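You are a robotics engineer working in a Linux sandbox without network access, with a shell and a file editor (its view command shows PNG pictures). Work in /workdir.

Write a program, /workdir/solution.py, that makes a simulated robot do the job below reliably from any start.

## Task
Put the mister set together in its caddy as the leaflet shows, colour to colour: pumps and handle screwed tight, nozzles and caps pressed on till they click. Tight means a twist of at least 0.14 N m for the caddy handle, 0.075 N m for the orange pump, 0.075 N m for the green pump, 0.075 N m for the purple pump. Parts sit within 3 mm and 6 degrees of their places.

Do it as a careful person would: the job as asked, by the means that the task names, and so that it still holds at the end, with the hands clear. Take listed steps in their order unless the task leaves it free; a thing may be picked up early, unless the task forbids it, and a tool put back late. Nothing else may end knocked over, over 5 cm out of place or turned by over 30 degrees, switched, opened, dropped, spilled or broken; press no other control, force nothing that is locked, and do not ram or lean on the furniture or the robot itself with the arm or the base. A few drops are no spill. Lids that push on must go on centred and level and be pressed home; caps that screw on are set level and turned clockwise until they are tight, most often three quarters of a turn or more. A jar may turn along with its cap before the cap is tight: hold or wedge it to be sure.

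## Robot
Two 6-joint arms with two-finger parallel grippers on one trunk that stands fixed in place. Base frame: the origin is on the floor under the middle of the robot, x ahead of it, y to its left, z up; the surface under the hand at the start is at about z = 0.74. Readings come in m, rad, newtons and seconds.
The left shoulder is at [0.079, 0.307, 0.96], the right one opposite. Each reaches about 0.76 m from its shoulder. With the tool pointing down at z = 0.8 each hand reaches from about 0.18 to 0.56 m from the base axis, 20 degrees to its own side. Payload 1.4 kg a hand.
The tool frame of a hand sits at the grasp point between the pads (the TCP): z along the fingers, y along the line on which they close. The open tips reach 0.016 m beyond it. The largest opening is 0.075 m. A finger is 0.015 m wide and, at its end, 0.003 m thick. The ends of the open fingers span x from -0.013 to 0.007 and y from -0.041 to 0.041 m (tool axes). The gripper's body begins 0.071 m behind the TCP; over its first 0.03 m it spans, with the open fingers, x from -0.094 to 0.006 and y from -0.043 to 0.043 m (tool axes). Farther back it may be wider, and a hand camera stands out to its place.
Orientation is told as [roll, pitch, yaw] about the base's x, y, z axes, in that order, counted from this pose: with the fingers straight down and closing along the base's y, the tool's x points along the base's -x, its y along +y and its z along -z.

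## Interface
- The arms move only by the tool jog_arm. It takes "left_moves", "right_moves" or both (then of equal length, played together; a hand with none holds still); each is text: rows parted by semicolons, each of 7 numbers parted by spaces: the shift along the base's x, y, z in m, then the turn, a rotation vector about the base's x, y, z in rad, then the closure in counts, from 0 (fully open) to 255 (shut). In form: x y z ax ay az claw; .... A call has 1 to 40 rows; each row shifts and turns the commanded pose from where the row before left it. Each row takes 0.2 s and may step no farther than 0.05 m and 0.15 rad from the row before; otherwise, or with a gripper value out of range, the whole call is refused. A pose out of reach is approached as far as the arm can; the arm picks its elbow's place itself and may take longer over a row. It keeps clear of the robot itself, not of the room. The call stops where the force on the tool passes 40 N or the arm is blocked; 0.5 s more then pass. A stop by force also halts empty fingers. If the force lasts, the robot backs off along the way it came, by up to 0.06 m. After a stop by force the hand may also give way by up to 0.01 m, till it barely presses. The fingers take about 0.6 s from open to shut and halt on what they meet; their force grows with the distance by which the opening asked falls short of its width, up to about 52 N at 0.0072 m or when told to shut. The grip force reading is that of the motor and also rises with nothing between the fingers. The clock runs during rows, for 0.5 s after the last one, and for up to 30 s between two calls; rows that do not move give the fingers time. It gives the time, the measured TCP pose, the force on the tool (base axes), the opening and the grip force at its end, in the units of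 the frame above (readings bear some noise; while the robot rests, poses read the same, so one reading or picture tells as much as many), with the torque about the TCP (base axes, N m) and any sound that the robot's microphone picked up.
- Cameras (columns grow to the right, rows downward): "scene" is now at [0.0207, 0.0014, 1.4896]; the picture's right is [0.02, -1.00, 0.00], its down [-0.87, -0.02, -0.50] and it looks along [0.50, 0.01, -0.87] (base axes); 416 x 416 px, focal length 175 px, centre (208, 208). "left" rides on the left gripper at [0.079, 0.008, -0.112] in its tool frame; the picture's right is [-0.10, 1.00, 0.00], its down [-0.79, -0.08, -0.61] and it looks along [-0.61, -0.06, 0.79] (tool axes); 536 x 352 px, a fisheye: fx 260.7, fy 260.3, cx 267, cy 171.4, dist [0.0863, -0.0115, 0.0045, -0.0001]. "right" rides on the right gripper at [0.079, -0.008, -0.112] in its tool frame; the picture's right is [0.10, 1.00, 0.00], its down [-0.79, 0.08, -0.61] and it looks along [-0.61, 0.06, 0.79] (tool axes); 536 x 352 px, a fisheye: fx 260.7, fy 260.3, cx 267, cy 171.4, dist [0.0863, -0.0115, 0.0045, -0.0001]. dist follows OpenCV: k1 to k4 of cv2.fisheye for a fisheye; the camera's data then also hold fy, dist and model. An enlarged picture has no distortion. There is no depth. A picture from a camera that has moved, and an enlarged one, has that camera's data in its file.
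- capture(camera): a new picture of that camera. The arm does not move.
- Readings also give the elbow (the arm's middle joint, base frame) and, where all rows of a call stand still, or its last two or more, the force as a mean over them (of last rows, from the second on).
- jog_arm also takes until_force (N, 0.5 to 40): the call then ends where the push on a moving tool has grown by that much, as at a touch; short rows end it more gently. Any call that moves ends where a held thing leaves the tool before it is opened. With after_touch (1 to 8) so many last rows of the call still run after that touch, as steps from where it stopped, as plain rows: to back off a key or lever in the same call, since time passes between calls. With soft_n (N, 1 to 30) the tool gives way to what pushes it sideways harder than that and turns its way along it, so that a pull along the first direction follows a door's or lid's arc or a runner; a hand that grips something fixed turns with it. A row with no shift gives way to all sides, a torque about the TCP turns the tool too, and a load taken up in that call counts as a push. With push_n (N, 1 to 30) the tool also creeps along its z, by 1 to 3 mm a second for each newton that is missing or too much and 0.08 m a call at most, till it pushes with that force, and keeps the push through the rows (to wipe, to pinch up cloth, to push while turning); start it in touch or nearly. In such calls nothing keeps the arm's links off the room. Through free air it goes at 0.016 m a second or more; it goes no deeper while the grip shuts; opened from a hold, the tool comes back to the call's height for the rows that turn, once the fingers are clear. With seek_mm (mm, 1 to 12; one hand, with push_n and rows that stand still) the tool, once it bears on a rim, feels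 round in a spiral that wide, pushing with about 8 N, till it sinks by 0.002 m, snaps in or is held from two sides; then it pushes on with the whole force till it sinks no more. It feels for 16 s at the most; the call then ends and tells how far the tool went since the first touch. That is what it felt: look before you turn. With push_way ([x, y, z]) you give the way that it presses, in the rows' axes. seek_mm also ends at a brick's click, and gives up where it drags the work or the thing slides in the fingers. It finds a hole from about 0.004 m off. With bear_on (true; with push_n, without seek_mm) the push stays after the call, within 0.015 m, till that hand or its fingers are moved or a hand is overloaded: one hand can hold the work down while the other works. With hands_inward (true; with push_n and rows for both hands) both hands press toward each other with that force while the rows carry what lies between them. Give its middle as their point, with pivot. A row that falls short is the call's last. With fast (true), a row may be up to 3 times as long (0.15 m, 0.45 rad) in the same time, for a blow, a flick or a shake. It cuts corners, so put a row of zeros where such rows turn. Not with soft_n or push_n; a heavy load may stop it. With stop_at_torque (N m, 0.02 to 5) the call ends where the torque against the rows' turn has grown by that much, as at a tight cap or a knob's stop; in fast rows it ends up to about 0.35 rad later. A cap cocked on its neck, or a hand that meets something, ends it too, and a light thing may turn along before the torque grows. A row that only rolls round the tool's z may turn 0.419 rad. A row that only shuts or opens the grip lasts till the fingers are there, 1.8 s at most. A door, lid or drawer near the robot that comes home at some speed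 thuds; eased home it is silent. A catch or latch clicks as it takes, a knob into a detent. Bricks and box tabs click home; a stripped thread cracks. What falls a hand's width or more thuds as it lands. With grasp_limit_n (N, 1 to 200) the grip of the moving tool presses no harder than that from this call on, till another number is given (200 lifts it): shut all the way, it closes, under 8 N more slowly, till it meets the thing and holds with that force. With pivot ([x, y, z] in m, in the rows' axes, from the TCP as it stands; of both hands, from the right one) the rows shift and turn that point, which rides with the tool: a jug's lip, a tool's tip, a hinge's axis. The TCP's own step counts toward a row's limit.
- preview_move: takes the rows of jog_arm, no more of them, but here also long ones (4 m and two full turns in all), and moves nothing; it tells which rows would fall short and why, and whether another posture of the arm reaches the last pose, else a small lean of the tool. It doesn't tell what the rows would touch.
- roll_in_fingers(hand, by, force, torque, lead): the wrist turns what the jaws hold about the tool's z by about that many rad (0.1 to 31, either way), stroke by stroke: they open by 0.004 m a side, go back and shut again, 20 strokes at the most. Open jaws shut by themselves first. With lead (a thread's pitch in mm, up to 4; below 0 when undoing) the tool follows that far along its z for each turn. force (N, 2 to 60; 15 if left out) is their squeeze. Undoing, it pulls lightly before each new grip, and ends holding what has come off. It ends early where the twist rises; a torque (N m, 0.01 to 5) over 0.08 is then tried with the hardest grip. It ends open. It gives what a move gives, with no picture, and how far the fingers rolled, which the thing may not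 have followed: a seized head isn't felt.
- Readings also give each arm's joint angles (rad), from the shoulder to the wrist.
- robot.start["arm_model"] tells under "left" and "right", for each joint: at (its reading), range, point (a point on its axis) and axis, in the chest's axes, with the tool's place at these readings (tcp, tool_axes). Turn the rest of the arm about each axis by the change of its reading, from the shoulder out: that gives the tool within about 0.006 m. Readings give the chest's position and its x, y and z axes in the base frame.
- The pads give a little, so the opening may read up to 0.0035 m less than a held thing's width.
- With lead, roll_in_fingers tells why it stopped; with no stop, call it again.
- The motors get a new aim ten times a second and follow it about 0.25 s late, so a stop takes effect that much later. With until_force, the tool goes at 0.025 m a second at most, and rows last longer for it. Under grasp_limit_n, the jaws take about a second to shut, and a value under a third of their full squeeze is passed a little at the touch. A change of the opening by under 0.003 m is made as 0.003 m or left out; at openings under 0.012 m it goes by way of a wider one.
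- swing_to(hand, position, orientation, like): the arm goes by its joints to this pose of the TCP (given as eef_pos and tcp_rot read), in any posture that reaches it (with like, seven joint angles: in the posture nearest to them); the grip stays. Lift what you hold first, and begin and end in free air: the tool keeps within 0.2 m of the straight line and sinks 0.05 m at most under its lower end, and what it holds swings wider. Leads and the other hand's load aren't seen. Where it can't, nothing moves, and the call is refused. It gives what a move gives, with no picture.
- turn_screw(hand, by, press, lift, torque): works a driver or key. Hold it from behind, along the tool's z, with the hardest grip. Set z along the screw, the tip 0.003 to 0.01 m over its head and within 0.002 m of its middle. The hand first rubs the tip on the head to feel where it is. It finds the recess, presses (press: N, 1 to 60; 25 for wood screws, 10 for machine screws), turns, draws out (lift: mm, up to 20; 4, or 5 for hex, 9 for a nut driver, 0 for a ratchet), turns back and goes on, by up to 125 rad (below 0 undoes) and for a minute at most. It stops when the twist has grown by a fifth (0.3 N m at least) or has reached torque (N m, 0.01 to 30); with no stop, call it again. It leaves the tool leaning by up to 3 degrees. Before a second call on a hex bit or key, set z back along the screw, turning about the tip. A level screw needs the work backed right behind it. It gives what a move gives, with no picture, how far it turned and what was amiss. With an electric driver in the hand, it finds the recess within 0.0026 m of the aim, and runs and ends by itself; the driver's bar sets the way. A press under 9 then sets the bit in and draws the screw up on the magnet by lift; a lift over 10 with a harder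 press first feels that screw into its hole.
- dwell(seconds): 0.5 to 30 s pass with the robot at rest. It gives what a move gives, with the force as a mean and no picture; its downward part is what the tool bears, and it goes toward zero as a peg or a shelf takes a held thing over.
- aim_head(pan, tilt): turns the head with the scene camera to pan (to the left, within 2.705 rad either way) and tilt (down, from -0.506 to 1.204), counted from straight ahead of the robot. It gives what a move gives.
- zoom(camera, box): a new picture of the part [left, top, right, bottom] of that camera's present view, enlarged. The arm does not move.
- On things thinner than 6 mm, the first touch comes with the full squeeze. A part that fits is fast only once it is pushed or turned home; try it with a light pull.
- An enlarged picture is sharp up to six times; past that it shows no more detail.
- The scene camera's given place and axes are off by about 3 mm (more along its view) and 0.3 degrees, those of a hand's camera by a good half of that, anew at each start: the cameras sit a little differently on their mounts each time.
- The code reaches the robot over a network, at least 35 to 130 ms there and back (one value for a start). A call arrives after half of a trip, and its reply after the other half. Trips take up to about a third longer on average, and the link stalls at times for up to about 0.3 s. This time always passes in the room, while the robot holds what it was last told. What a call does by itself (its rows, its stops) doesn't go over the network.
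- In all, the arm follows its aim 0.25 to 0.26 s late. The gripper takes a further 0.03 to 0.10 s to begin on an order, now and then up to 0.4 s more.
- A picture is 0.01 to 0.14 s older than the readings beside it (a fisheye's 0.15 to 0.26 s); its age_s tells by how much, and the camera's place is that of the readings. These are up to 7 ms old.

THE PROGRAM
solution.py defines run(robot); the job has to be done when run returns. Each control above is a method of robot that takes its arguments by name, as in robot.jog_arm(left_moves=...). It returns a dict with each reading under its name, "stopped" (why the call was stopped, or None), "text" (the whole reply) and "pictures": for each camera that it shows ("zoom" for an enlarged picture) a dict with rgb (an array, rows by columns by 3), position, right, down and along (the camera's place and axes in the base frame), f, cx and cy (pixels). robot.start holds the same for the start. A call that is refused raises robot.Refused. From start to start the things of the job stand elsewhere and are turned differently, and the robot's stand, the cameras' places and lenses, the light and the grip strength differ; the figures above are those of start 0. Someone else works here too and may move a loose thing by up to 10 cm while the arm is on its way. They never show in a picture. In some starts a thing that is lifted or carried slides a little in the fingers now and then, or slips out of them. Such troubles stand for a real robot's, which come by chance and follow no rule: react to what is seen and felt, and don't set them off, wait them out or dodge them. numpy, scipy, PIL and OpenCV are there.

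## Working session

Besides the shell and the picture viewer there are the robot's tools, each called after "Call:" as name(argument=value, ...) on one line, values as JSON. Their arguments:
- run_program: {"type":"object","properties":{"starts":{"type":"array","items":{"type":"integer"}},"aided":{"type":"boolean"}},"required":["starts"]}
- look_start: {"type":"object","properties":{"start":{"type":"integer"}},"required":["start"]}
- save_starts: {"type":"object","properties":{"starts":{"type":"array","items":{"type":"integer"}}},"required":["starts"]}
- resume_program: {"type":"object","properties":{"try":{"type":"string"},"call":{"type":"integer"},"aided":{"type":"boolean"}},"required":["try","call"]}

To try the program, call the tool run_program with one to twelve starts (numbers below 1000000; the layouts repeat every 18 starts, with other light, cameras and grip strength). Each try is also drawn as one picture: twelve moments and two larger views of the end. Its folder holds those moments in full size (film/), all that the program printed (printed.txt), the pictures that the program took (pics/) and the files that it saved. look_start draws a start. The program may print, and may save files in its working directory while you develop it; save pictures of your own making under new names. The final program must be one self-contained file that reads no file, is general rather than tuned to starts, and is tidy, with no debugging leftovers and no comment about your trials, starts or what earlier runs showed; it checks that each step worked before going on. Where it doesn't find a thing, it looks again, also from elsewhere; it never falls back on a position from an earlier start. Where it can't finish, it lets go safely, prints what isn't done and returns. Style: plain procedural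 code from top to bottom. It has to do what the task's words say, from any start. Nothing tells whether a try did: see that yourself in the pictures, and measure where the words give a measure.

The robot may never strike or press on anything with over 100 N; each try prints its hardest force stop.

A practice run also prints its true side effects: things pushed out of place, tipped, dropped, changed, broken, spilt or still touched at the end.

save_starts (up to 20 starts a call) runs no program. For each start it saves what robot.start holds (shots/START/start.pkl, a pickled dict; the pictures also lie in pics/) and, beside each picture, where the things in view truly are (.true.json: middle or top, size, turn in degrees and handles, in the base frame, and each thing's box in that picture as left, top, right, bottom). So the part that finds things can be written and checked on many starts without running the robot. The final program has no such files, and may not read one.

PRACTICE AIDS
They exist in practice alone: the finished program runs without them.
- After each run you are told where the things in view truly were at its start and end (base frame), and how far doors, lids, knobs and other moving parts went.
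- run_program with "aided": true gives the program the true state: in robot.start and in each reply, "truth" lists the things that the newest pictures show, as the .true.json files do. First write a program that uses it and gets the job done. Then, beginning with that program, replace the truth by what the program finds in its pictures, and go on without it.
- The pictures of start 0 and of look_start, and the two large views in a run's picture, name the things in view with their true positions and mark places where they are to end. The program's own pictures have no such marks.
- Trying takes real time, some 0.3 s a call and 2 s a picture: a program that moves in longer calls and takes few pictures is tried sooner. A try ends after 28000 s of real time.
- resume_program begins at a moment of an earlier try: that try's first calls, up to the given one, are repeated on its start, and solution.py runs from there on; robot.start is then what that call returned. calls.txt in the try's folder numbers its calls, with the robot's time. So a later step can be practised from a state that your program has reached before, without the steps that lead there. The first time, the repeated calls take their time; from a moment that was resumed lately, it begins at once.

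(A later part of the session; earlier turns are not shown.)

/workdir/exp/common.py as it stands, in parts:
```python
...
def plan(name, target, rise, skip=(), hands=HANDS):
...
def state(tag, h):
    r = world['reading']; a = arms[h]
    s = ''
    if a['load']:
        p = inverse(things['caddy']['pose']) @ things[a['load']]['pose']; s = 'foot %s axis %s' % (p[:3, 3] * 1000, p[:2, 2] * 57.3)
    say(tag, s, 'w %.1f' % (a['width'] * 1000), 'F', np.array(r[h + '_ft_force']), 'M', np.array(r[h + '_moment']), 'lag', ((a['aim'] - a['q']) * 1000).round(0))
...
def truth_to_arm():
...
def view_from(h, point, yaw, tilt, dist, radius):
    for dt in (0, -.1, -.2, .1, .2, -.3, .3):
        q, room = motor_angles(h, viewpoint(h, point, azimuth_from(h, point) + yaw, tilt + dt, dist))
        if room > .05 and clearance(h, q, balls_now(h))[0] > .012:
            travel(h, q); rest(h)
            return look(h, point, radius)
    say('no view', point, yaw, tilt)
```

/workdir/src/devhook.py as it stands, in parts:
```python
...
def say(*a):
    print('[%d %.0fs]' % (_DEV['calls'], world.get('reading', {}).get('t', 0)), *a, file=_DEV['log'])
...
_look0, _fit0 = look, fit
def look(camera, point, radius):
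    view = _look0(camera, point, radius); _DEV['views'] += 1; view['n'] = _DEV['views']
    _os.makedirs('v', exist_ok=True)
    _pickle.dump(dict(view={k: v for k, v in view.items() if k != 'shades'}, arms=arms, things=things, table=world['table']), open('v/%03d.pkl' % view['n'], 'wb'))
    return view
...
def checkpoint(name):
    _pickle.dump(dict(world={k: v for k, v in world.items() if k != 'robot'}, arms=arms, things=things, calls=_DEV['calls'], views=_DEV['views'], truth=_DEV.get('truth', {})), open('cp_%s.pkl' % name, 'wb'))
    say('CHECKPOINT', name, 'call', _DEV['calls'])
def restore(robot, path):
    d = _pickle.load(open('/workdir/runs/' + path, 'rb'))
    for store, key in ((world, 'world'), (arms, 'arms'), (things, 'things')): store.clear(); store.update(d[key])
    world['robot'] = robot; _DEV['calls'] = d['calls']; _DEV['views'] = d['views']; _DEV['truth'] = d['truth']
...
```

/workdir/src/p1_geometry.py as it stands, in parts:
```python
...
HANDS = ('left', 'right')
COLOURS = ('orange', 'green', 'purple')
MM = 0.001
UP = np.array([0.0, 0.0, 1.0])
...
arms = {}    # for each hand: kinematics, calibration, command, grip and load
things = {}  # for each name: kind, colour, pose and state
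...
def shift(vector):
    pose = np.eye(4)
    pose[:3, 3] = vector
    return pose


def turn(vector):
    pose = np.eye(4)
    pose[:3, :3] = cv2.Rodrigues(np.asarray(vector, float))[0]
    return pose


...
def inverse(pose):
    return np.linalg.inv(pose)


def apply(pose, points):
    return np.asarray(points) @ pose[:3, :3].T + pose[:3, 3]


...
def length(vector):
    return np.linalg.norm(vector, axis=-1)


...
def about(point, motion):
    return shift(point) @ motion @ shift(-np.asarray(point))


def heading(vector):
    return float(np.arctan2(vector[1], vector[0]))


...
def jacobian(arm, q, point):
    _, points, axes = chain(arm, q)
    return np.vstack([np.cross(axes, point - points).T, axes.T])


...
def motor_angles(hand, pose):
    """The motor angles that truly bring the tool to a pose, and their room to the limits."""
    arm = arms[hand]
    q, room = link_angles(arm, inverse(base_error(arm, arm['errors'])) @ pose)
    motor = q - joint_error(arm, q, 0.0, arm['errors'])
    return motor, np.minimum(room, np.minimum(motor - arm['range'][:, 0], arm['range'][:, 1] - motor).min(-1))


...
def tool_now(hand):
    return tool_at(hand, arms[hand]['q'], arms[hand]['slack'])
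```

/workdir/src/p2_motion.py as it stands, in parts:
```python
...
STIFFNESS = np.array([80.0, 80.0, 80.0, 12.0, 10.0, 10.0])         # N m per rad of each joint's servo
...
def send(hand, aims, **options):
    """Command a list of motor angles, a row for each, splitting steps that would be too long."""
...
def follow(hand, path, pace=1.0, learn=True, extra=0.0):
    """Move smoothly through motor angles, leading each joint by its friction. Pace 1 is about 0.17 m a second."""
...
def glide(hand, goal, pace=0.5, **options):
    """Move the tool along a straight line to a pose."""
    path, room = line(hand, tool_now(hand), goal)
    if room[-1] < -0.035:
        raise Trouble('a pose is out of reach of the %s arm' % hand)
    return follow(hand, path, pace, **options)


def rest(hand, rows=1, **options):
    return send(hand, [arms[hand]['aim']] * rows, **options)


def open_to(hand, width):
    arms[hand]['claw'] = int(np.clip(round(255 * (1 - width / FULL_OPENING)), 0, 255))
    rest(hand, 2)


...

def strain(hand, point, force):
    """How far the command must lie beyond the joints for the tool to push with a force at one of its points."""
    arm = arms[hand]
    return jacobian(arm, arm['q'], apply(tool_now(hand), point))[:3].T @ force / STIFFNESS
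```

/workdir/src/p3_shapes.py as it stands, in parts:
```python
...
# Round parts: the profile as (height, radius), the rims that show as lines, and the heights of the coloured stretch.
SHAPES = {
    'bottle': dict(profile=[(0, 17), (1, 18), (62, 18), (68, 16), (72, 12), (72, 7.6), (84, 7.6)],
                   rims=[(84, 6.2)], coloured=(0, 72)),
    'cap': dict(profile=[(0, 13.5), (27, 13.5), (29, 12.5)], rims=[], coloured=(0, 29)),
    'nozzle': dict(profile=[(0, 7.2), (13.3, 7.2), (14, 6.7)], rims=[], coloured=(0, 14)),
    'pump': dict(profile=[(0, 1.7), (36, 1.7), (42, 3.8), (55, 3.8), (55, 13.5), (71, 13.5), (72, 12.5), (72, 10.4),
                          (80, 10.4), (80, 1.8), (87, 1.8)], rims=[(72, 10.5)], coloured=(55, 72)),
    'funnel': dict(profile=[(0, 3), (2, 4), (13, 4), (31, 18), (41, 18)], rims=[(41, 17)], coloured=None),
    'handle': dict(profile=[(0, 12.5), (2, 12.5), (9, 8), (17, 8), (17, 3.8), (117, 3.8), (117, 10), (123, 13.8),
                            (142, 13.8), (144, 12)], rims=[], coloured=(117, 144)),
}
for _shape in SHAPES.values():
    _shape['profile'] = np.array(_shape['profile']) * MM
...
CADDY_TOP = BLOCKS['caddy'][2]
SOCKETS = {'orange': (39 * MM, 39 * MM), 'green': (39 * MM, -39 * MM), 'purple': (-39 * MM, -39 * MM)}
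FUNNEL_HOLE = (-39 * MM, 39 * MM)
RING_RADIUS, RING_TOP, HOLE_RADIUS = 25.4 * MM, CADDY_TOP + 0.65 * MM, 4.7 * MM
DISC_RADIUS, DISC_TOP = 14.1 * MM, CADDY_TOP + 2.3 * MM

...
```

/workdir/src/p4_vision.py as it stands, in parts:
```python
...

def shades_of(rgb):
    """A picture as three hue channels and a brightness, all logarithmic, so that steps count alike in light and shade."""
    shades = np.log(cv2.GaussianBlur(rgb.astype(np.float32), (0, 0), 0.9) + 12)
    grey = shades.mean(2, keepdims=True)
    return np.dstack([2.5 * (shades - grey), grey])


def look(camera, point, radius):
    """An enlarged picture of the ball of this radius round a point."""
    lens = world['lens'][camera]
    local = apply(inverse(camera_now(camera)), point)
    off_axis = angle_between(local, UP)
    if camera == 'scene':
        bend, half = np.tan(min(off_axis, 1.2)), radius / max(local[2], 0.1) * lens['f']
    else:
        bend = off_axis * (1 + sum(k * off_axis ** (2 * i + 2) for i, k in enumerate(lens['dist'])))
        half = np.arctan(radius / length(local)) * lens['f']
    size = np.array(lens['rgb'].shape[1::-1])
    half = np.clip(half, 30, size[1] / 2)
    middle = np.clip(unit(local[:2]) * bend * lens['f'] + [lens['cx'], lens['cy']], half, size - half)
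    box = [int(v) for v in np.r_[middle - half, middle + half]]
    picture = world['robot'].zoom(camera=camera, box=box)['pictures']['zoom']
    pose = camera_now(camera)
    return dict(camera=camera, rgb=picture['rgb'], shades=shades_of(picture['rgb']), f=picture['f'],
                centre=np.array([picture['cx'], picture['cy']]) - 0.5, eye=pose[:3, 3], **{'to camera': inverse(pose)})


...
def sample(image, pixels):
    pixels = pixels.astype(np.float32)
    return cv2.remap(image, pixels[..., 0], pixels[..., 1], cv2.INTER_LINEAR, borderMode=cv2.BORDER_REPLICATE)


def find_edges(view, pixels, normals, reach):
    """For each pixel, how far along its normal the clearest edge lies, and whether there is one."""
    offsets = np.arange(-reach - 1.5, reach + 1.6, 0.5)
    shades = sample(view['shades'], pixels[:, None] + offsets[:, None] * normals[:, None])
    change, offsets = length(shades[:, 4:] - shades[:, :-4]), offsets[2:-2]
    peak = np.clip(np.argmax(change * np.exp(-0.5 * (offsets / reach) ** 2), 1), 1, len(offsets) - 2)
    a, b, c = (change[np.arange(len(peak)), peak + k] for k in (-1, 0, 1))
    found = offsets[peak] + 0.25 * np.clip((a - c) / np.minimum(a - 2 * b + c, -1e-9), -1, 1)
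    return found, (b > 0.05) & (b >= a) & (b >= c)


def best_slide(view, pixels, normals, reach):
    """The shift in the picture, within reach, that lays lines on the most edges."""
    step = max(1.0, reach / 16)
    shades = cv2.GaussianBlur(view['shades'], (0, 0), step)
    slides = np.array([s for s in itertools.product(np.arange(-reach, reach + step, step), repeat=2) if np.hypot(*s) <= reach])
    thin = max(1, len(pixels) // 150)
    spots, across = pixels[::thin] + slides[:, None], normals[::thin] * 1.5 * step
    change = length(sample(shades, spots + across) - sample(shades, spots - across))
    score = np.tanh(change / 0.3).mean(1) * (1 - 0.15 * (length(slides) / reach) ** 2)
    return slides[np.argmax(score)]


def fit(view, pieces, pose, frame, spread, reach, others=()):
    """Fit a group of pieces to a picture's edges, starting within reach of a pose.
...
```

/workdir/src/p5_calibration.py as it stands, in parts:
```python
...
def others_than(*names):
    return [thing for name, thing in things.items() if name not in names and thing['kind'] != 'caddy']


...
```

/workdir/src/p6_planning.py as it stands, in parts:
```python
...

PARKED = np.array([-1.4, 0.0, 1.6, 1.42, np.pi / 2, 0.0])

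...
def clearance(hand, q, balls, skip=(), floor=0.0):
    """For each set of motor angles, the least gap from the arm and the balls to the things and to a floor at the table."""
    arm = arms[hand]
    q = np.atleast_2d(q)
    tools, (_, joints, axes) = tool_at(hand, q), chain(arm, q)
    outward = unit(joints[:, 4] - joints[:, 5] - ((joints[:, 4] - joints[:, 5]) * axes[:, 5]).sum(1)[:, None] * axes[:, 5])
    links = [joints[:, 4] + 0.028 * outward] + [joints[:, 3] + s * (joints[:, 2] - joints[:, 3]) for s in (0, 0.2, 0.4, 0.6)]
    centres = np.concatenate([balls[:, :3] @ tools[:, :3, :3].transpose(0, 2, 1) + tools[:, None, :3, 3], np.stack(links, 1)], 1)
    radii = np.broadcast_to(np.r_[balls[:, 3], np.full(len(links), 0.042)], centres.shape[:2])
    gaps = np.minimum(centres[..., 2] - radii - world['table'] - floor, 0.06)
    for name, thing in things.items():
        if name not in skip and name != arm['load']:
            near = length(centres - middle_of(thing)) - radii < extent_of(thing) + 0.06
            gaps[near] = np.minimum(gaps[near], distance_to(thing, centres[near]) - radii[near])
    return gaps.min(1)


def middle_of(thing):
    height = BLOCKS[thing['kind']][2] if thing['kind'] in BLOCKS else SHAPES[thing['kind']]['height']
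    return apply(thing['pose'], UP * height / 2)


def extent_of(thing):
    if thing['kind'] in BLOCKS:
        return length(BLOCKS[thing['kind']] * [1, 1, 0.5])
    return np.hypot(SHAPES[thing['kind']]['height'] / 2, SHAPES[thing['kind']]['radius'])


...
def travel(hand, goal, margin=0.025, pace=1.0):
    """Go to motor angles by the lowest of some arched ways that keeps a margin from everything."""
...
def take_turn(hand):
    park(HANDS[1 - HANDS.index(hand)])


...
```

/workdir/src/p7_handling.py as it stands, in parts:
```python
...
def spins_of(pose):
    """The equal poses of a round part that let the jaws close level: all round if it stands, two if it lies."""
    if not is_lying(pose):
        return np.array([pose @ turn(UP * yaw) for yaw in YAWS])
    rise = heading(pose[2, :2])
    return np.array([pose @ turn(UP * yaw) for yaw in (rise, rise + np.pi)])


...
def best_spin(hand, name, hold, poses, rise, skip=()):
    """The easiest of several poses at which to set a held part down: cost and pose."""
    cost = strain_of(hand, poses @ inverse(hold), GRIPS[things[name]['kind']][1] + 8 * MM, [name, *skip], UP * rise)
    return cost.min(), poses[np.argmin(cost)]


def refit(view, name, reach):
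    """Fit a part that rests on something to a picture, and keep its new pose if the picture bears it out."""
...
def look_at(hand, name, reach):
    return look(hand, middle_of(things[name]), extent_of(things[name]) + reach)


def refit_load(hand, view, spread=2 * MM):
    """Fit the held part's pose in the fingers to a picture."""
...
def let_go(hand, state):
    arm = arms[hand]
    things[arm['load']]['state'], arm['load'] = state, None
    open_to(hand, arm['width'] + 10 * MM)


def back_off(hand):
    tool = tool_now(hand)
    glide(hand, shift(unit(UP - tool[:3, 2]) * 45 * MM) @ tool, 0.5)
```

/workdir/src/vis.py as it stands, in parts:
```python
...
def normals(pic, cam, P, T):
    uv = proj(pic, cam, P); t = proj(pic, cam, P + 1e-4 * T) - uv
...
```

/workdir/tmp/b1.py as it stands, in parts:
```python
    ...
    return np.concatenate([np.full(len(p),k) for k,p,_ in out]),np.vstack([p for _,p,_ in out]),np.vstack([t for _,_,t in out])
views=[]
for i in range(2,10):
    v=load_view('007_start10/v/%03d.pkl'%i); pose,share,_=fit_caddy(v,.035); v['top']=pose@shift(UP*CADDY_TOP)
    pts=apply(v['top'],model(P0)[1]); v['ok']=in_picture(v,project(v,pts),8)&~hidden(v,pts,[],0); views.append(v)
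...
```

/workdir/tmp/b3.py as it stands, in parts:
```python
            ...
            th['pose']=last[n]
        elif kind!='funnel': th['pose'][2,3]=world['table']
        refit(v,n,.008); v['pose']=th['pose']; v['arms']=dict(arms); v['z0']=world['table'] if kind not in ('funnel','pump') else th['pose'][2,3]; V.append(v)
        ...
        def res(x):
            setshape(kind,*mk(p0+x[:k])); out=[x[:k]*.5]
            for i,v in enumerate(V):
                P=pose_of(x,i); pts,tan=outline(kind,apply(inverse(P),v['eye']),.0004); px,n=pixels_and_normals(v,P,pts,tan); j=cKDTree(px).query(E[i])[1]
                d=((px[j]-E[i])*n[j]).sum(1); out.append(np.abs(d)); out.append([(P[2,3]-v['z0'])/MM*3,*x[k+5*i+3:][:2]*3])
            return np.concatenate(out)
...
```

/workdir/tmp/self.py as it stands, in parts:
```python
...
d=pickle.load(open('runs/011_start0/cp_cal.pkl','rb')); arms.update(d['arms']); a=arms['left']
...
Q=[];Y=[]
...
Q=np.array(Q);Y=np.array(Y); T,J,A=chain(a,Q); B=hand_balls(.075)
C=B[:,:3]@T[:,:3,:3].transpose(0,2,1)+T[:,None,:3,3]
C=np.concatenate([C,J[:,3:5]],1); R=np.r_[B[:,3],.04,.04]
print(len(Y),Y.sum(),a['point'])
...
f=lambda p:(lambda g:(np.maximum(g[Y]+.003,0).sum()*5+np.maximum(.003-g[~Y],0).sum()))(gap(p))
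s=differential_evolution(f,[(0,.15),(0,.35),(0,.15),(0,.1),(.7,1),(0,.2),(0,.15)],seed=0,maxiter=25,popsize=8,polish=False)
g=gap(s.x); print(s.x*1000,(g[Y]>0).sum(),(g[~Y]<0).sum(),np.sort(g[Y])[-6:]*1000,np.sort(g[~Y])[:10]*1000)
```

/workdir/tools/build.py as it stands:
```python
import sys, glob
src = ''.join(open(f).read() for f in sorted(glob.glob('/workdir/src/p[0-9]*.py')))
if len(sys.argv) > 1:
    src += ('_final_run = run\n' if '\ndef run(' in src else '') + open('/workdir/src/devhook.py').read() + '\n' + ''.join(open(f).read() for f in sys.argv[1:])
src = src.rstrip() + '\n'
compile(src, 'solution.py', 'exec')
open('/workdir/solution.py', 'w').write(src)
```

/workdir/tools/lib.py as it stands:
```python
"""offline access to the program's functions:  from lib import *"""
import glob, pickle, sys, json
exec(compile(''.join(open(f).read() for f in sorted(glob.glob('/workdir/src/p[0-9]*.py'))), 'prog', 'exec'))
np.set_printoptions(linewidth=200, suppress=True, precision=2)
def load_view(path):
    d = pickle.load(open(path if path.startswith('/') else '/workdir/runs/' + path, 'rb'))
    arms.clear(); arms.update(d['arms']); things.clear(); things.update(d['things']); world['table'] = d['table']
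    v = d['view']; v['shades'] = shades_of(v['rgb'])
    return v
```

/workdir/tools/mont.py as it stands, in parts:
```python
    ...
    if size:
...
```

View /workdir/tmp/m.png

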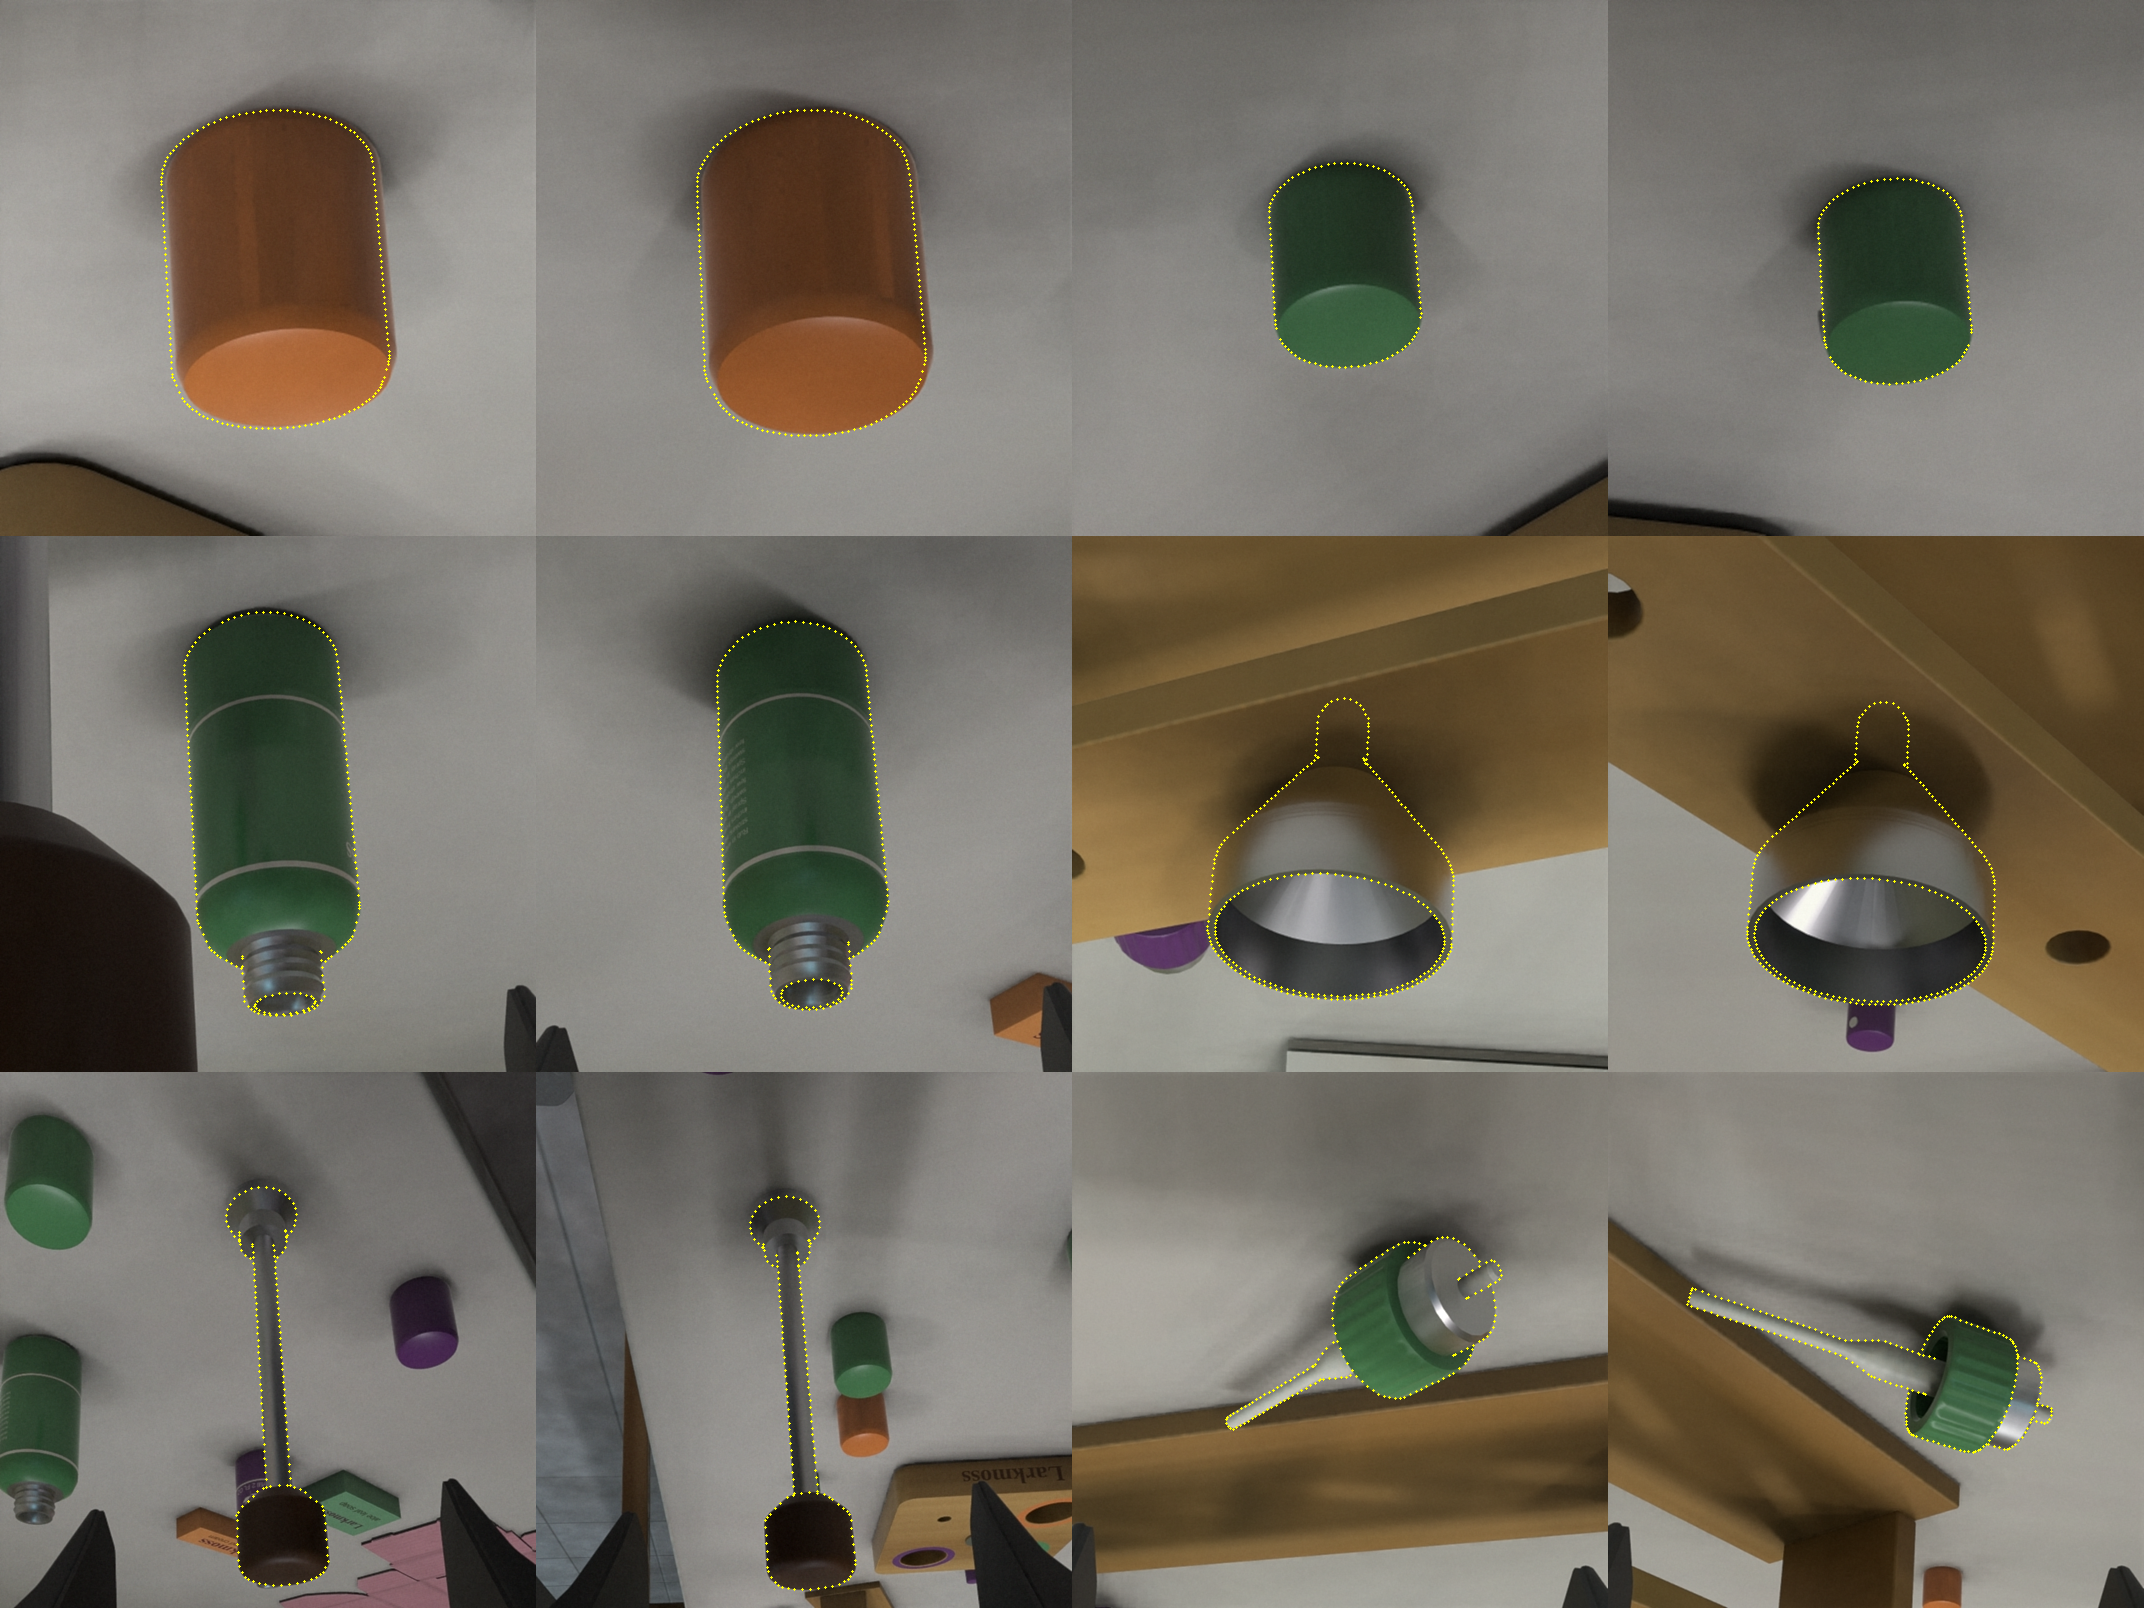

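```bash
cd /workdir && python3 - <<'E'
p='/workdir/src/p4_vision.py'; s=open(p).read()
a=s.index("def find_edges("); b=s.index("def best_slide(")
s=s[:a]+'''def find_edges(view, pixels, normals, reach):
    """For each pixel, how far along its normal the clearest edge lies, and whether there is one."""
    offsets = np.arange(-reach - 1.5, reach + 1.6, 0.5)
    colours = sample(view['smooth'], pixels[:, None] + offsets[:, None] * normals[:, None])
    steps = (colours[:, 4:] - colours[:, :-4]) / (colours.mean(1, keepdims=True) + 12)
    grey = steps.mean(2, keepdims=True)
    change = np.hypot(2.5 * length(steps - grey), grey[..., 0])
    before, middle, after, offsets = change[:, :-2], change[:, 1:-1], change[:, 2:], offsets[3:-3]
    peaks = middle * (middle >= before) * (middle >= after)
    pick = np.arange(len(pixels)), np.argmax(peaks * np.exp(-0.5 * (offsets / reach) ** 2), 1)
    bend = np.minimum(before[pick] - 2 * middle[pick] + after[pick], -1e-9)
    return offsets[pick[1]] + 0.25 * np.clip((before[pick] - after[pick]) / bend, -1, 1), peaks[pick] > 0.05


'''+s[b:]
a=s.index("def shades_of("); b=s.index("def look(")
s=s[:a]+'''def with_shades(view):
    """Add a smoothed picture, and its logarithmic hue and brightness, whose steps count alike in light and shade."""
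    view['smooth'] = cv2.GaussianBlur(view['rgb'].astype(np.float32), (0, 0), 0.9)
    shades = np.log(view['smooth'] + 12)
    grey = shades.mean(2, keepdims=True)
    view['shades'] = np.dstack([2.5 * (shades - grey), grey])
    return view


'''+s[b:]
s=s.replace("""    return dict(camera=camera, rgb=picture['rgb'], shades=shades_of(picture['rgb']), f=picture['f'],
                centre=np.array([picture['cx'], picture['cy']]) - 0.5, eye=pose[:3, 3], **{'to camera': inverse(pose)})""",
"""    return with_shades({'camera': camera, 'rgb': picture['rgb'], 'f': picture['f'], 'eye': pose[:3, 3],
                        'centre': np.array([picture['cx'], picture['cy']]) - 0.5, 'to camera': inverse(pose)})""")
open(p,'w').write(s)
p='/workdir/tools/lib.py'; s=open(p).read()
s=s.replace("    v = d['view']; v['shades'] = shades_of(v['rgb'])\n    return v","    return with_shades(d['view'])")
open(p,'w').write(s)
p='/workdir/src/devhook.py'; s=open(p).read()
s=s.replace("if k != 'shades'","if k not in ('shades', 'smooth')")
open(p,'w').write(s)
E
sed -i "s/elif kind!='funnel': th\['pose'\]\[2,3\]=world\['table'\]/elif kind!='funnel' and 0: pass/; s/out.append(\[(P\[2,3\]-v\['z0'\])\/MM\*3/out.append([(P[2,3]-v['z0'])\/MM*.7/" tmp/b3.py && python3 tmp/b3.py cap nozzle bottle funnel handle pump
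sed -i 's/^views=\[\]/views=[]; P0[2]=.65; P0[5]=2.3/; s/for i in range(2,10)/for i in range(1,17)/; s/007_start10/011_start0/' tmp/b1.py; python3 tmp/b1.py | head -5 | tail -1
python3 - <<'E'
s=open('/workdir/tmp/self.py').read()
s=s.replace("C=np.concatenate([C,J[:,3:5]],1); R=np.r_[B[:,3],.04,.04]","R=B[:,3]").replace("(0,.15),(0,.35),(0,.15),(0,.1),(.7,1),(0,.2),(0,.15)","(0,.15),(0,.2),(0,.15),(0,.1),(.8,1),(0,.2),(0,.15)").replace("maxiter=25","maxiter=40")
s+="""
bad=np.nonzero(Y&(g>.005))[0]
for i in bad[:12]: print((Q[i]).round(2),(T[i,:3,3]*1000).round(0),(J[i,4]*1000).round(0),(C[i,-1]*1000).round(0),round(g[i]*1000))
"""
exec(s)
E
```

```text
cap [(0.0, 13.4), (25.4, 13.4), (27.8, 12.6)] [] med 0.2 good [1. 1. 1. 1.] dz [ 0.3 -0.  -0.2 -0.4]
nozzle [(0.0, 7.1), (12.8, 7.1), (13.7, 6.8)] [] med 0.26 good [0.99 1.   0.99 0.98 0.99 0.99] dz [-2.1  0.3  0.1  0.   0.   0.2]
bottle [(0.0, 16.4), (1.5, 17.8), (63.4, 17.8), (68.5, 16.0), (72.0, 11.7), (72.0, 8.5), (82.1, 8.5), (83.6, 7.6)] [[83.6, 6.5]] med 0.31 good [0.99 1.   0.99 0.98 1.   0.99] dz [ 1.   0.7  0.  -0.2 -0.3 -0.5]
funnel [(0, 3), (2, 4), (10.3, 4.0), (30.9, 18.0), (41.0, 18.0)] [[41.0, 17.0]] med 0.13 good [1.   0.86 0.87 0.82] dz [ 0.1  0.1  0.  -0. ]
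handle [(0.0, 13.2), (-0.0, 13.2), (7.9, 8.6), (12.3, 8.6), (12.3, 4.0), (116.5, 4.0), (116.5, 9.0), (122.5, 14.0), (139.3, 14.0), (141.8, 12.0)] [] med 0.16 good [0.98 0.99 1.   0.97] dz [-0.6  0.6 -0.1 -0.7]
pump [(0.0, 1.7), (34.2, 1.7), (41.5, 3.9), (54.9, 3.9), (54.9, 13.4), (67.5, 13.4), (69.3, 13.1), (69.3, 10.2), (77.1, 10.2), (77.1, 1.9), (85.3, 1.9)] [] med 0.27 good [0.9  0.94 0.94 0.96 0.93 0.9  0.97] dz [-0.7  3.2  6.9 -0.2 -0.7  2.6  0.1]
[ 39.    25.42   0.59   4.87  14.     2.37  76.    75.91  18.7  -20.   -26.  ] 0.09181254763795191
1962 79 [[0.06 0.3  0.92]
 [0.08 0.31 0.96]
 [0.11 0.32 1.22]
 [0.34 0.41 1.2 ]
 [0.38 0.42 1.13]
 [0.34 0.41 1.09]]
[134.67 130.78   0.01  56.87 820.23  84.45 103.44] 14 141 [16.88 17.82 22.62 31.98 46.21 49.86] [-54.68 -43.07 -41.66 -38.04 -38.04 -38.04 -38.04 -38.04 -38.04 -38.04]
[-0.84  0.42  2.12  1.01  1.48  0.19] [198. 418. 830.] [276. 539. 948.] [177. 399. 976.] 46
[-1.32  0.47  2.41  0.5   1.2   0.97] [197. 457. 769.] [131. 573. 892.] [209. 433. 916.] 50
[ 1.21  0.78  1.5   0.79  1.62 -0.43] [228. -74. 791.] [ 227. -146.  961.] [233.  17. 909.] 23
[ 1.08  0.66  1.72  0.67  1.21 -1.21] [231. -62. 786.] [269. -87. 960.] [323.  22. 868.] 16
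[ 0.84 -0.16  2.51  0.54  1.36 -0.68] [203. 132. 846.] [ 228.  114. 1027.] [208. 251. 935.] 6
[ 1.17  0.5   2.05  0.43  1.7  -1.06] [251.   0. 788.] [209. -55. 956.] [286.  75. 912.] 9
[ 1.12  0.69  1.48  0.61  0.9  -0.91] [ 200. -164.  852.] [ 272. -139. 1018.] [292. -52. 884.] 17
[ 1.22  0.67  1.56  0.71  1.56 -0.24] [213. -90. 818.] [ 222. -139.  997.] [205.  16. 921.] 13
[ 0.97  0.37  2.41 -0.2   2.23  0.78] [321.  56. 789.] [247.  28. 954.] [174.  64. 808.] 18
[-0.79  0.24  2.68  0.18  1.7  -1.93] [173. 500. 759.] [228. 468. 919.] [152. 565. 891.] 32
```

```bash
cd /workdir && python3 - <<'E'
p='/workdir/src/p3_shapes.py'; s=open(p).read()
a=s.index("SHAPES = {"); b=s.index("for _shape in")
s=s[:a]+'''SHAPES = {
    'bottle': dict(profile=[(0, 16.4), (1.5, 17.8), (63.4, 17.8), (68.5, 16), (72, 11.7), (72, 8.5), (82.1, 8.5), (83.7, 7.6)],
                   rims=[(83.7, 6.5)], coloured=(0, 72)),
    'cap': dict(profile=[(0, 13.4), (25.4, 13.4), (27.9, 12.6)], rims=[], coloured=(0, 28)),
    'nozzle': dict(profile=[(0, 7.1), (12.8, 7.1), (13.7, 6.8)], rims=[], coloured=(0, 14)),
    'pump': dict(profile=[(0, 1.7), (34.5, 1.7), (41.5, 3.9), (55, 3.9), (55, 13.4), (67.7, 13.4), (69.5, 13.1),
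                          (69.5, 10.25), (77.3, 10.25), (77.3, 1.9), (85.5, 1.9)], rims=[], coloured=(55, 69.5)),
    'funnel': dict(profile=[(0, 3), (2, 4), (10.3, 4), (30.9, 18), (41, 18)], rims=[(41, 17)], coloured=None),
    'handle': dict(profile=[(0, 13), (1, 13), (7.9, 8.6), (12.3, 8.6), (12.3, 4), (116.5, 4), (116.5, 9), (122.5, 14),
                            (139.3, 14), (142, 12)], rims=[], coloured=(117, 142)),
}
'''+s[b:]
s=s.replace("CADDY_TOP + 0.65 * MM, 4.7 * MM","CADDY_TOP + 0.6 * MM, 4.9 * MM").replace("14.1 * MM, CADDY_TOP + 2.3 * MM","14 * MM, CADDY_TOP + 2.4 * MM")
open(p,'w').write(s)
s=open('/workdir/tmp/self.py').read()
s=s[:s.index("C=np.concatenate")]+'''
B=B[(B[:,3]>.012)|(B[:,2]>.012)]; C=B[:,:3]@T[:,:3,:3].transpose(0,2,1)+T[:,None,:3,3]; R=B[:,3]
L=np.stack([J[:,2]+t*(J[:,3]-J[:,2]) for t in (0,.33,.66,1)]+[J[:,4]],1)
def gaps(p):
    trunk=lambda X:length(np.maximum(np.c_[np.abs(X.reshape(-1,3)[:,:2])-p[:2],X.reshape(-1,3)[:,2]-p[2]],0)).reshape(X.shape[:2])
    sh=length(np.maximum(np.abs(C-[p[3],.3,p[4]])-[0,0,p[5]],0))-p[6]
    return np.c_[(trunk(C)-R).min(1)-p[7],(sh-R).min(1),trunk(L).min(1)-p[8],length(C-J[:,2:3]).min(1)-p[9]]
from scipy.optimize import differential_evolution
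f=lambda p:(lambda g:(np.minimum(np.maximum(g[Y]+.003,0),.02).sum()*3+np.minimum(np.maximum(.003-g[~Y],0),.02).sum()))(gaps(p).min(1))
s=differential_evolution(f,[(0,.15),(0,.3),(.8,1.5),(0,.1),(.8,1.1),(0,.2),(0,.15),(0,.15),(0,.2),(0,.2)],seed=0,maxiter=60,popsize=8,polish=False)
G=gaps(s.x);g=G.min(1); print(s.x*1000,(g[Y]>0).sum(),(g[~Y]<0).sum(),np.sort(g[Y])[-8:]*1000,np.sort(g[~Y])[:10]*1000,np.bincount(G[Y].argmin(1)))
for i in np.nonzero(Y&(g>.005))[0][:8]: print('miss',(Q[i]).round(2),(T[i,:3,3]*1000).round(0),(J[i,4]*1000).round(0),(C[i,-1]*1000).round(0),(G[i]*1000).round(0))
for i in np.nonzero(~Y&(g<-.008))[0][:8]: print('free',(Q[i]).round(2),(T[i,:3,3]*1000).round(0),(J[i,4]*1000).round(0),(C[i,-1]*1000).round(0),(G[i]*1000).round(0))
'''
open('/workdir/tmp/self2.py','w').write(s)
E
python3 tmp/self2.py; ls runs/013_start0/film | head -20; python3 tools/mont.py tmp/m.png 2 640 $(ls runs/013_start0/film/* | sed -n '1p;12p')
```

```text
[117.97 298.28 824.67  28.17 838.27 115.62  83.88  53.25 127.55 104.94] 7 28 [-0.46  4.15 20.68 25.75 26.66 48.6  74.65 80.4 ] [-19.93 -16.72 -16.64 -15.84 -10.28 -10.2  -10.11  -8.78  -7.89  -7.35] [65 14]
miss [1.73 0.73 1.18 1.06 2.44 1.35] [  85. -184.  916.] [ -17. -193. 1063.] [ -55. -133.  929.] [ 26. 329. 111. 171.]
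miss [-0.84  0.42  2.12  1.01  1.48  0.19] [198. 418. 830.] [276. 539. 948.] [177. 399. 976.] [ 84.  75. 186. 122.]
miss [-1.32  0.47  2.41  0.5   1.2   0.97] [197. 457. 769.] [131. 573. 892.] [209. 433. 916.] [ 80.  86. 156. 192.]
miss [-0.45  0.08  2.66  0.39  1.5   0.63] [217. 334. 782.] [268. 401. 946.] [166. 271. 907.] [ 21.  36.  91. 194.]
miss [-1.22 -0.18  2.51  0.94  1.37  0.53] [155. 399. 870.] [ 135.  508. 1017.] [ 144.  338. 1005.] [ 37.  27. 158. 138.]
miss [-0.79  0.24  2.68  0.18  1.7  -1.93] [173. 500. 759.] [228. 468. 919.] [152. 565. 891.] [ 49.  73.  96. 199.]
free [0.84 0.14 2.48 0.14 1.7  0.76] [248.  78. 800.] [257.  81. 983.] [128. 110. 881.] [-17. 109.  84. 200.]
free [1.06 1.19 0.95 1.3  1.21 0.66] [184. -94. 774.] [ 313. -153.  891.] [169. -68. 920.] [-10. 289.  78.  89.]
free [ 1.12  0.13  2.37 -0.04  1.79  0.54] [237. -29. 852.] [ 204.    7. 1030.] [123.  60. 889.] [-10. 153.  95. 202.]
free [ 0.96  0.4   2.37 -0.39  1.57  0.25] [282. -35. 791.] [260.  16. 969.] [188.  77. 822.] [-16. 169.  68. 202.]
free [ 1.06  0.05  2.48 -0.02  1.52  0.29] [204.  -0. 842.] [ 206.   39. 1023.] [127. 117. 890.] [ -9. 103.  90. 202.]
free [1.05 0.62 1.76 0.57 1.86 1.14] [272. -55. 793.] [277. -81. 972.] [151. -55. 880.] [-10. 270.  89. 189.]
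free [ 0.21 -0.93  2.49  1.14  1.25 -0.6 ] [172. 246. 946.] [ 178.  275. 1129.] [  93.  356. 1008.] [ 56. -17. 169. 129.]
free [ 1.75 -0.36  2.48  0.74  1.5   0.41] [ -4. 113. 891.] [  20.   78. 1071.] [ -1. 227. 986.] [-10. -20. 119. 170.]
00_117s.png
01_123s.png
02_136s.png
03_144s.png
04_154s.png
05_173s.png
06_182s.png
07_202s.png
08_217s.png
09_229s.png
10_254s.png
11_255s.png
```

View /workdir/tmp/m.png

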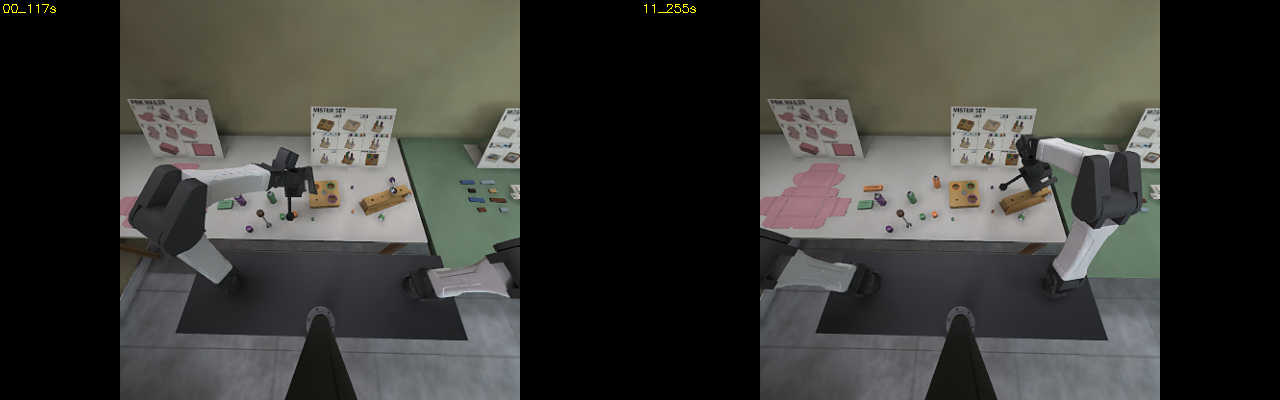

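```bash
cd /workdir && python3 - <<'E'
s=open('/workdir/tmp/self2.py').read()
a=s.index("def gaps(p)"); b=s.index("from scipy.optimize")
s=s[:a]+'''def box(X,lo,hi): return length(np.maximum(np.maximum(np.array(lo)-X,X-np.array(hi)),0))
def gaps(p):
    return np.c_[(box(C,[-.2,-p[1],p[3]],[p[0],p[1],p[2]])-R).min(1)-.01,(box(C,[.06,.3,.8],[p[4],.3,p[5]])-R).min(1)-p[6],(box(C,[0,0,0],[0,0,1.5])-R).min(1)-p[7]]
'''+s[b:]
s=s.replace("[(0,.15),(0,.3),(.8,1.5),(0,.1),(.8,1.1),(0,.2),(0,.15),(0,.15),(0,.2),(0,.2)]","[(.1,.25),(.35,.6),(.8,.95),(.6,.9),(.06,.1),(.9,1.2),(0,.1),(0,.12)]").replace("maxiter=60","maxiter=40")
exec(s)
E
```

```text
[158.97 426.87 850.61 807.76  74.02 959.03  56.06   1.08] 5 25 [-1.39 -1.38 -1.26  2.41  4.37  4.52  9.04 43.06] [-24.02 -13.59  -9.38  -9.28  -5.76  -5.1   -4.93  -4.88  -4.64  -4.27] [66 13]
miss [1.73 0.73 1.18 1.06 2.44 1.35] [  85. -184.  916.] [ -17. -193. 1063.] [ -55. -133.  929.] [ 43. 355. 113.]
miss [ 0.83 -0.16  2.39  1.13  1.58 -0.  ] [139. 217. 893.] [ 217.  129. 1037.] [ 106.  263. 1030.] [ 14.   9. 185.]
free [ 0.96  0.4   2.37 -0.39  1.57  0.25] [282. -35. 791.] [260.  16. 969.] [188.  77. 822.] [-14. 173. 166.]
free [ 0.2  -0.01  2.69  0.34  1.54  0.06] [221. 260. 788.] [285. 254. 963.] [125. 286. 899.] [ 17. -24. 275.]
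free [ 0.25 -0.79  2.44  1.03  1.27 -0.46] [200. 233. 954.] [ 206.  263. 1137.] [ 112.  337. 1015.] [ 82.  -9. 246.]
free [ 0.21 -0.93  2.49  1.14  1.25 -0.6 ] [172. 246. 946.] [ 178.  275. 1129.] [  93.  356. 1008.] [ 70.  -9. 230.]
```

```bash
cd /workdir && python3 - <<'E'
p='/workdir/src/p6_planning.py'; s=open(p).read()
s=s.replace("""    for name, thing in things.items():
        if name not in skip and""","""    for low, high, radius in ROBOT_BODY:
        outside = length(np.maximum(np.maximum(low - centres, centres - high), 0)) - radius - radii
        gaps = np.minimum(gaps, 3 * outside)
    for name, thing in things.items():
        if name not in skip and""")
s=s.replace("PARKED = ","""# The robot's plate, its arms' bases and its camera pole, as rounded boxes: low corner, high corner, rounding.
ROBOT_BODY = [((-0.2, -0.43, 0.79), (0.16, 0.43, 0.851), 0.01), ((0, 0, 0), (0, 0, 1.5), 0.04),
              ((0.06, 0.3, 0.8), (0.074, 0.3, 0.96), 0.056), ((0.06, -0.3, 0.8), (0.074, -0.3, 0.96), 0.056)]
PARKED = """)
s=s.replace("for s in (0, 0.2, 0.4, 0.6)]","for s in (0, 0.2, 0.4)]")
open(p,'w').write(s)
p='/workdir/src/p2_motion.py'; s=open(p).read()
a=s.index("def strain(")
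s=s[:a]+'''def line_up(hand, goal, point, tolerance):
    """Come down to a pose, with every joint sliding, until a point of the tool lies truly over its place."""
    arm = arms[hand]
    q = motor_angles(hand, goal)[0]
    away = motor_angles(hand, shift(UP * 14 * MM) @ goal)[0] - q
    away = np.where(away < -0.002, -1, 1) * np.maximum(np.abs(away), 0.014)
    extra = np.zeros(6)
    for _ in range(6):
        follow(hand, [q + away], 0.5, learn=False)
        follow(hand, [q], 0.15, learn=False, extra=extra)
        miss = length((apply(tool_now(hand), point) - apply(goal, point))[:2])
        say('   line_up', (apply(tool_now(hand), point) - apply(goal, point)) * 1000, (arm['q'] - q) * 1000)
        if miss < tolerance:
            break
        extra, tolerance = extra - 0.7 * (arm['q'] - q), 1.2 * tolerance
    return miss


def sink(hand, depth, point, force, step=3 * MM):
    """Go on straight down from where the command stands, then bear down with a force at a point of the tool."""
    arm = arms[hand]
    start = tool_now(hand)
    depths = np.linspace(0, depth, int(abs(depth) / step) + 2)
    path = motor_angles(hand, np.array([shift(-UP * d) @ start for d in depths]))[0]
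    aims = arm['aim'] + path[1:] - path[0]
    load = jacobian(arm, path[-1], apply(start, point) - UP * depth)[:3].T @ (-UP * force) / STIFFNESS
    send(hand, [*aims, *np.linspace(aims[-1], aims[-1] + load, int(force / 3) + 2)[1:]])
    return start[2, 3] - tool_now(hand)[2, 3]


'''
open(p,'w').write(s)
E
cat >> exp/common.py <<'E'
def scan_pump(h, n):
    take_turn(h); open_to(h, .075)
    th = things[n]; mid = middle_of(th)
    v = view_from(h, mid, 0, 0.05, .24, .07); best = (0,)
    for y in np.arange(0, 6.28, .2):
        P = about(mid, turn(UP * y)) @ th['pose']
        o = _fit0(v, [('pump', np.eye(4))], P, shift(mid) @ turn(UP * heading(P[:, 2])), [.01, .01, .001, 0, .05, .2], .008)
        if o[1] > best[0]: best = (o[1], o[0])
    th['pose'] = best[1]; refit(v, n, .004)
def fetch(name, target, rise, skip=(), hands=HANDS):
    _, h, lean, tool, width = plan(name, target, rise, skip, hands)
    pick(h, name, tool, width); state('picked', h)
    return h
def hover(h, name, target, rise, seat):
    _, pose = best_spin(h, name, arms[h]['hold'], spins_of(target), rise, [seat])
    travel(h, motor_angles(h, shift(UP * (rise + .02)) @ pose @ inverse(arms[h]['hold']))[0], pace=.7)
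    glide(h, shift(UP * (rise + .006)) @ pose @ inverse(arms[h]['hold']), .3); rest(h)
    v = look(h, middle_of(things[name]) - UP * .02, .05 + extent_of(things[name])); refit_load(h, v)
    before = things[seat]['pose']
    if seat == 'caddy':
        after = fit(v, [('caddy', np.eye(4))], before, before @ shift(UP * CADDY_TOP), [.002, .002, .001, .003, .003, .005], .004, others_than())[0]
    else:
        refit(v, seat, .003); after = things[seat]['pose']
    pose = shift((after @ inverse(before) @ pose)[:3, 3] - pose[:3, 3]) @ pose
    return pose @ inverse(arms[h]['hold'])
E
cat > exp/e5.py <<'E'
def experiment(robot):
    restore(robot, '011_start0/cp_cal.pkl'); truth_to_arm()
    C = things['caddy']['pose']
    for name, target, rise in [('funnel', C @ shift([*FUNNEL_HOLE, 13 * MM]), 17 * MM)] + [(c + ' bottle', C @ shift([*SOCKETS[c], 9 * MM]), 22 * MM) for c in COLOURS]:
        h = fetch(name, target, rise)
        goal = hover(h, name, target, rise, 'caddy')
        foot = arms[h]['hold'][:3, 3]
        line_up(h, shift(UP * rise) @ goal, foot, .0005); state('over', h)
        sink(h, tool_now(h)[2, 3] - goal[2, 3] + .001, foot, 3); state('sunk', h)
        glide(h, tool_now(h), .2)
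        let_go(h, 'set'); back_off(h); rest(h)
        refit(look_at(h, name, .01), name, .004)
        checkpoint(name.replace(' ', '_'))
    for c in ('green', 'orange', 'purple'):
        scan_pump('right', c + ' pump')
        plan(c + ' pump', things[c + ' bottle']['pose'] @ shift(UP * .02), .068, [c + ' bottle'])
    checkpoint('scanned')
    robot.aim_head(pan=2.0, tilt=-.3)
E
python3 tools/build.py exp/common.py exp/e5.py
```

```text
(no output)
```

Call:
resume_program(try="011_start0", call=54)

```text
start 0: the program ran to its end; ended at 320 s after 134 calls; force stops 0; side effects: none; picture: runs/014_start0/film.png
truly, at the start (base frame, m): bamboo caddy middle [0.485, -0.008, 0.76], turned -175.0 degrees; orange bottle middle [0.542, 0.135, 0.782], turned 167.0 degrees; green bottle middle [0.446, 0.251, 0.782], turned 158.0 degrees; purple bottle middle [0.431, 0.403, 0.782], turned -9.0 degrees; refill funnel middle [0.461, -0.332, 0.813], turned -158.0 degrees; caddy handle middle [0.313, 0.251, 0.812], turned -164.0 degrees; orange pump middle [0.52, -0.453, 0.753], turned -14.0 degrees; orange nozzle middle [0.391, -0.151, 0.747], turned -151.0 degrees; orange cap middle [0.365, 0.131, 0.754], turned -11.0 degrees; green pump middle [0.373, -0.296, 0.752], turned -130.0 degrees; green nozzle middle [0.346, 0.044, 0.747], turned 33.0 degrees; green cap middle [0.353, 0.189, 0.754], turned -174.0 degrees; purple pump middle [0.563, -0.38, 0.753], turned -179.0 degrees; purple nozzle middle [0.534, -0.159, 0.747], turned 21.0 degrees; purple cap middle [0.288, 0.333, 0.754], turned 92.0 degrees; soap box middle [0.415, 0.485, 0.748], turned -84.0 degrees
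truly, at the end (base frame, m): bamboo caddy middle [0.485, -0.008, 0.76], turned -175.0 degrees; orange bottle middle [0.495, 0.049, 0.785], turned -95.0 degrees; green bottle middle [0.528, -0.044, 0.791], turned 151.0 degrees; refill funnel middle [0.442, 0.027, 0.77], turned -76.0 degrees; orange pump middle [0.52, -0.453, 0.753], turned -14.0 degrees; orange nozzle middle [0.391, -0.151, 0.747], turned -151.0 degrees; orange cap middle [0.365, 0.131, 0.754], turned -11.0 degrees; green pump middle [0.373, -0.296, 0.752], turned -130.0 degrees; green nozzle middle [0.346, 0.044, 0.747], turned 33.0 degrees; green cap middle [0.353, 0.189, 0.754], turned -174.0 degrees; purple pump middle [0.563, -0.38, 0.753], turned -179.0 degrees; purple nozzle middle [0.534, -0.159, 0.747], turned 21.0 degrees; pump holder middle [0.451, -0.307, 0.775], turned -68.0 degrees; mister leaflet middle [0.778, -0.145, 0.873], turned -92.0 degrees; long blue tile middle [0.583, -0.792, 0.744], turned -88.0 degrees; long blue tile middle [0.471, -0.792, 0.744], turned -94.0 degrees
```

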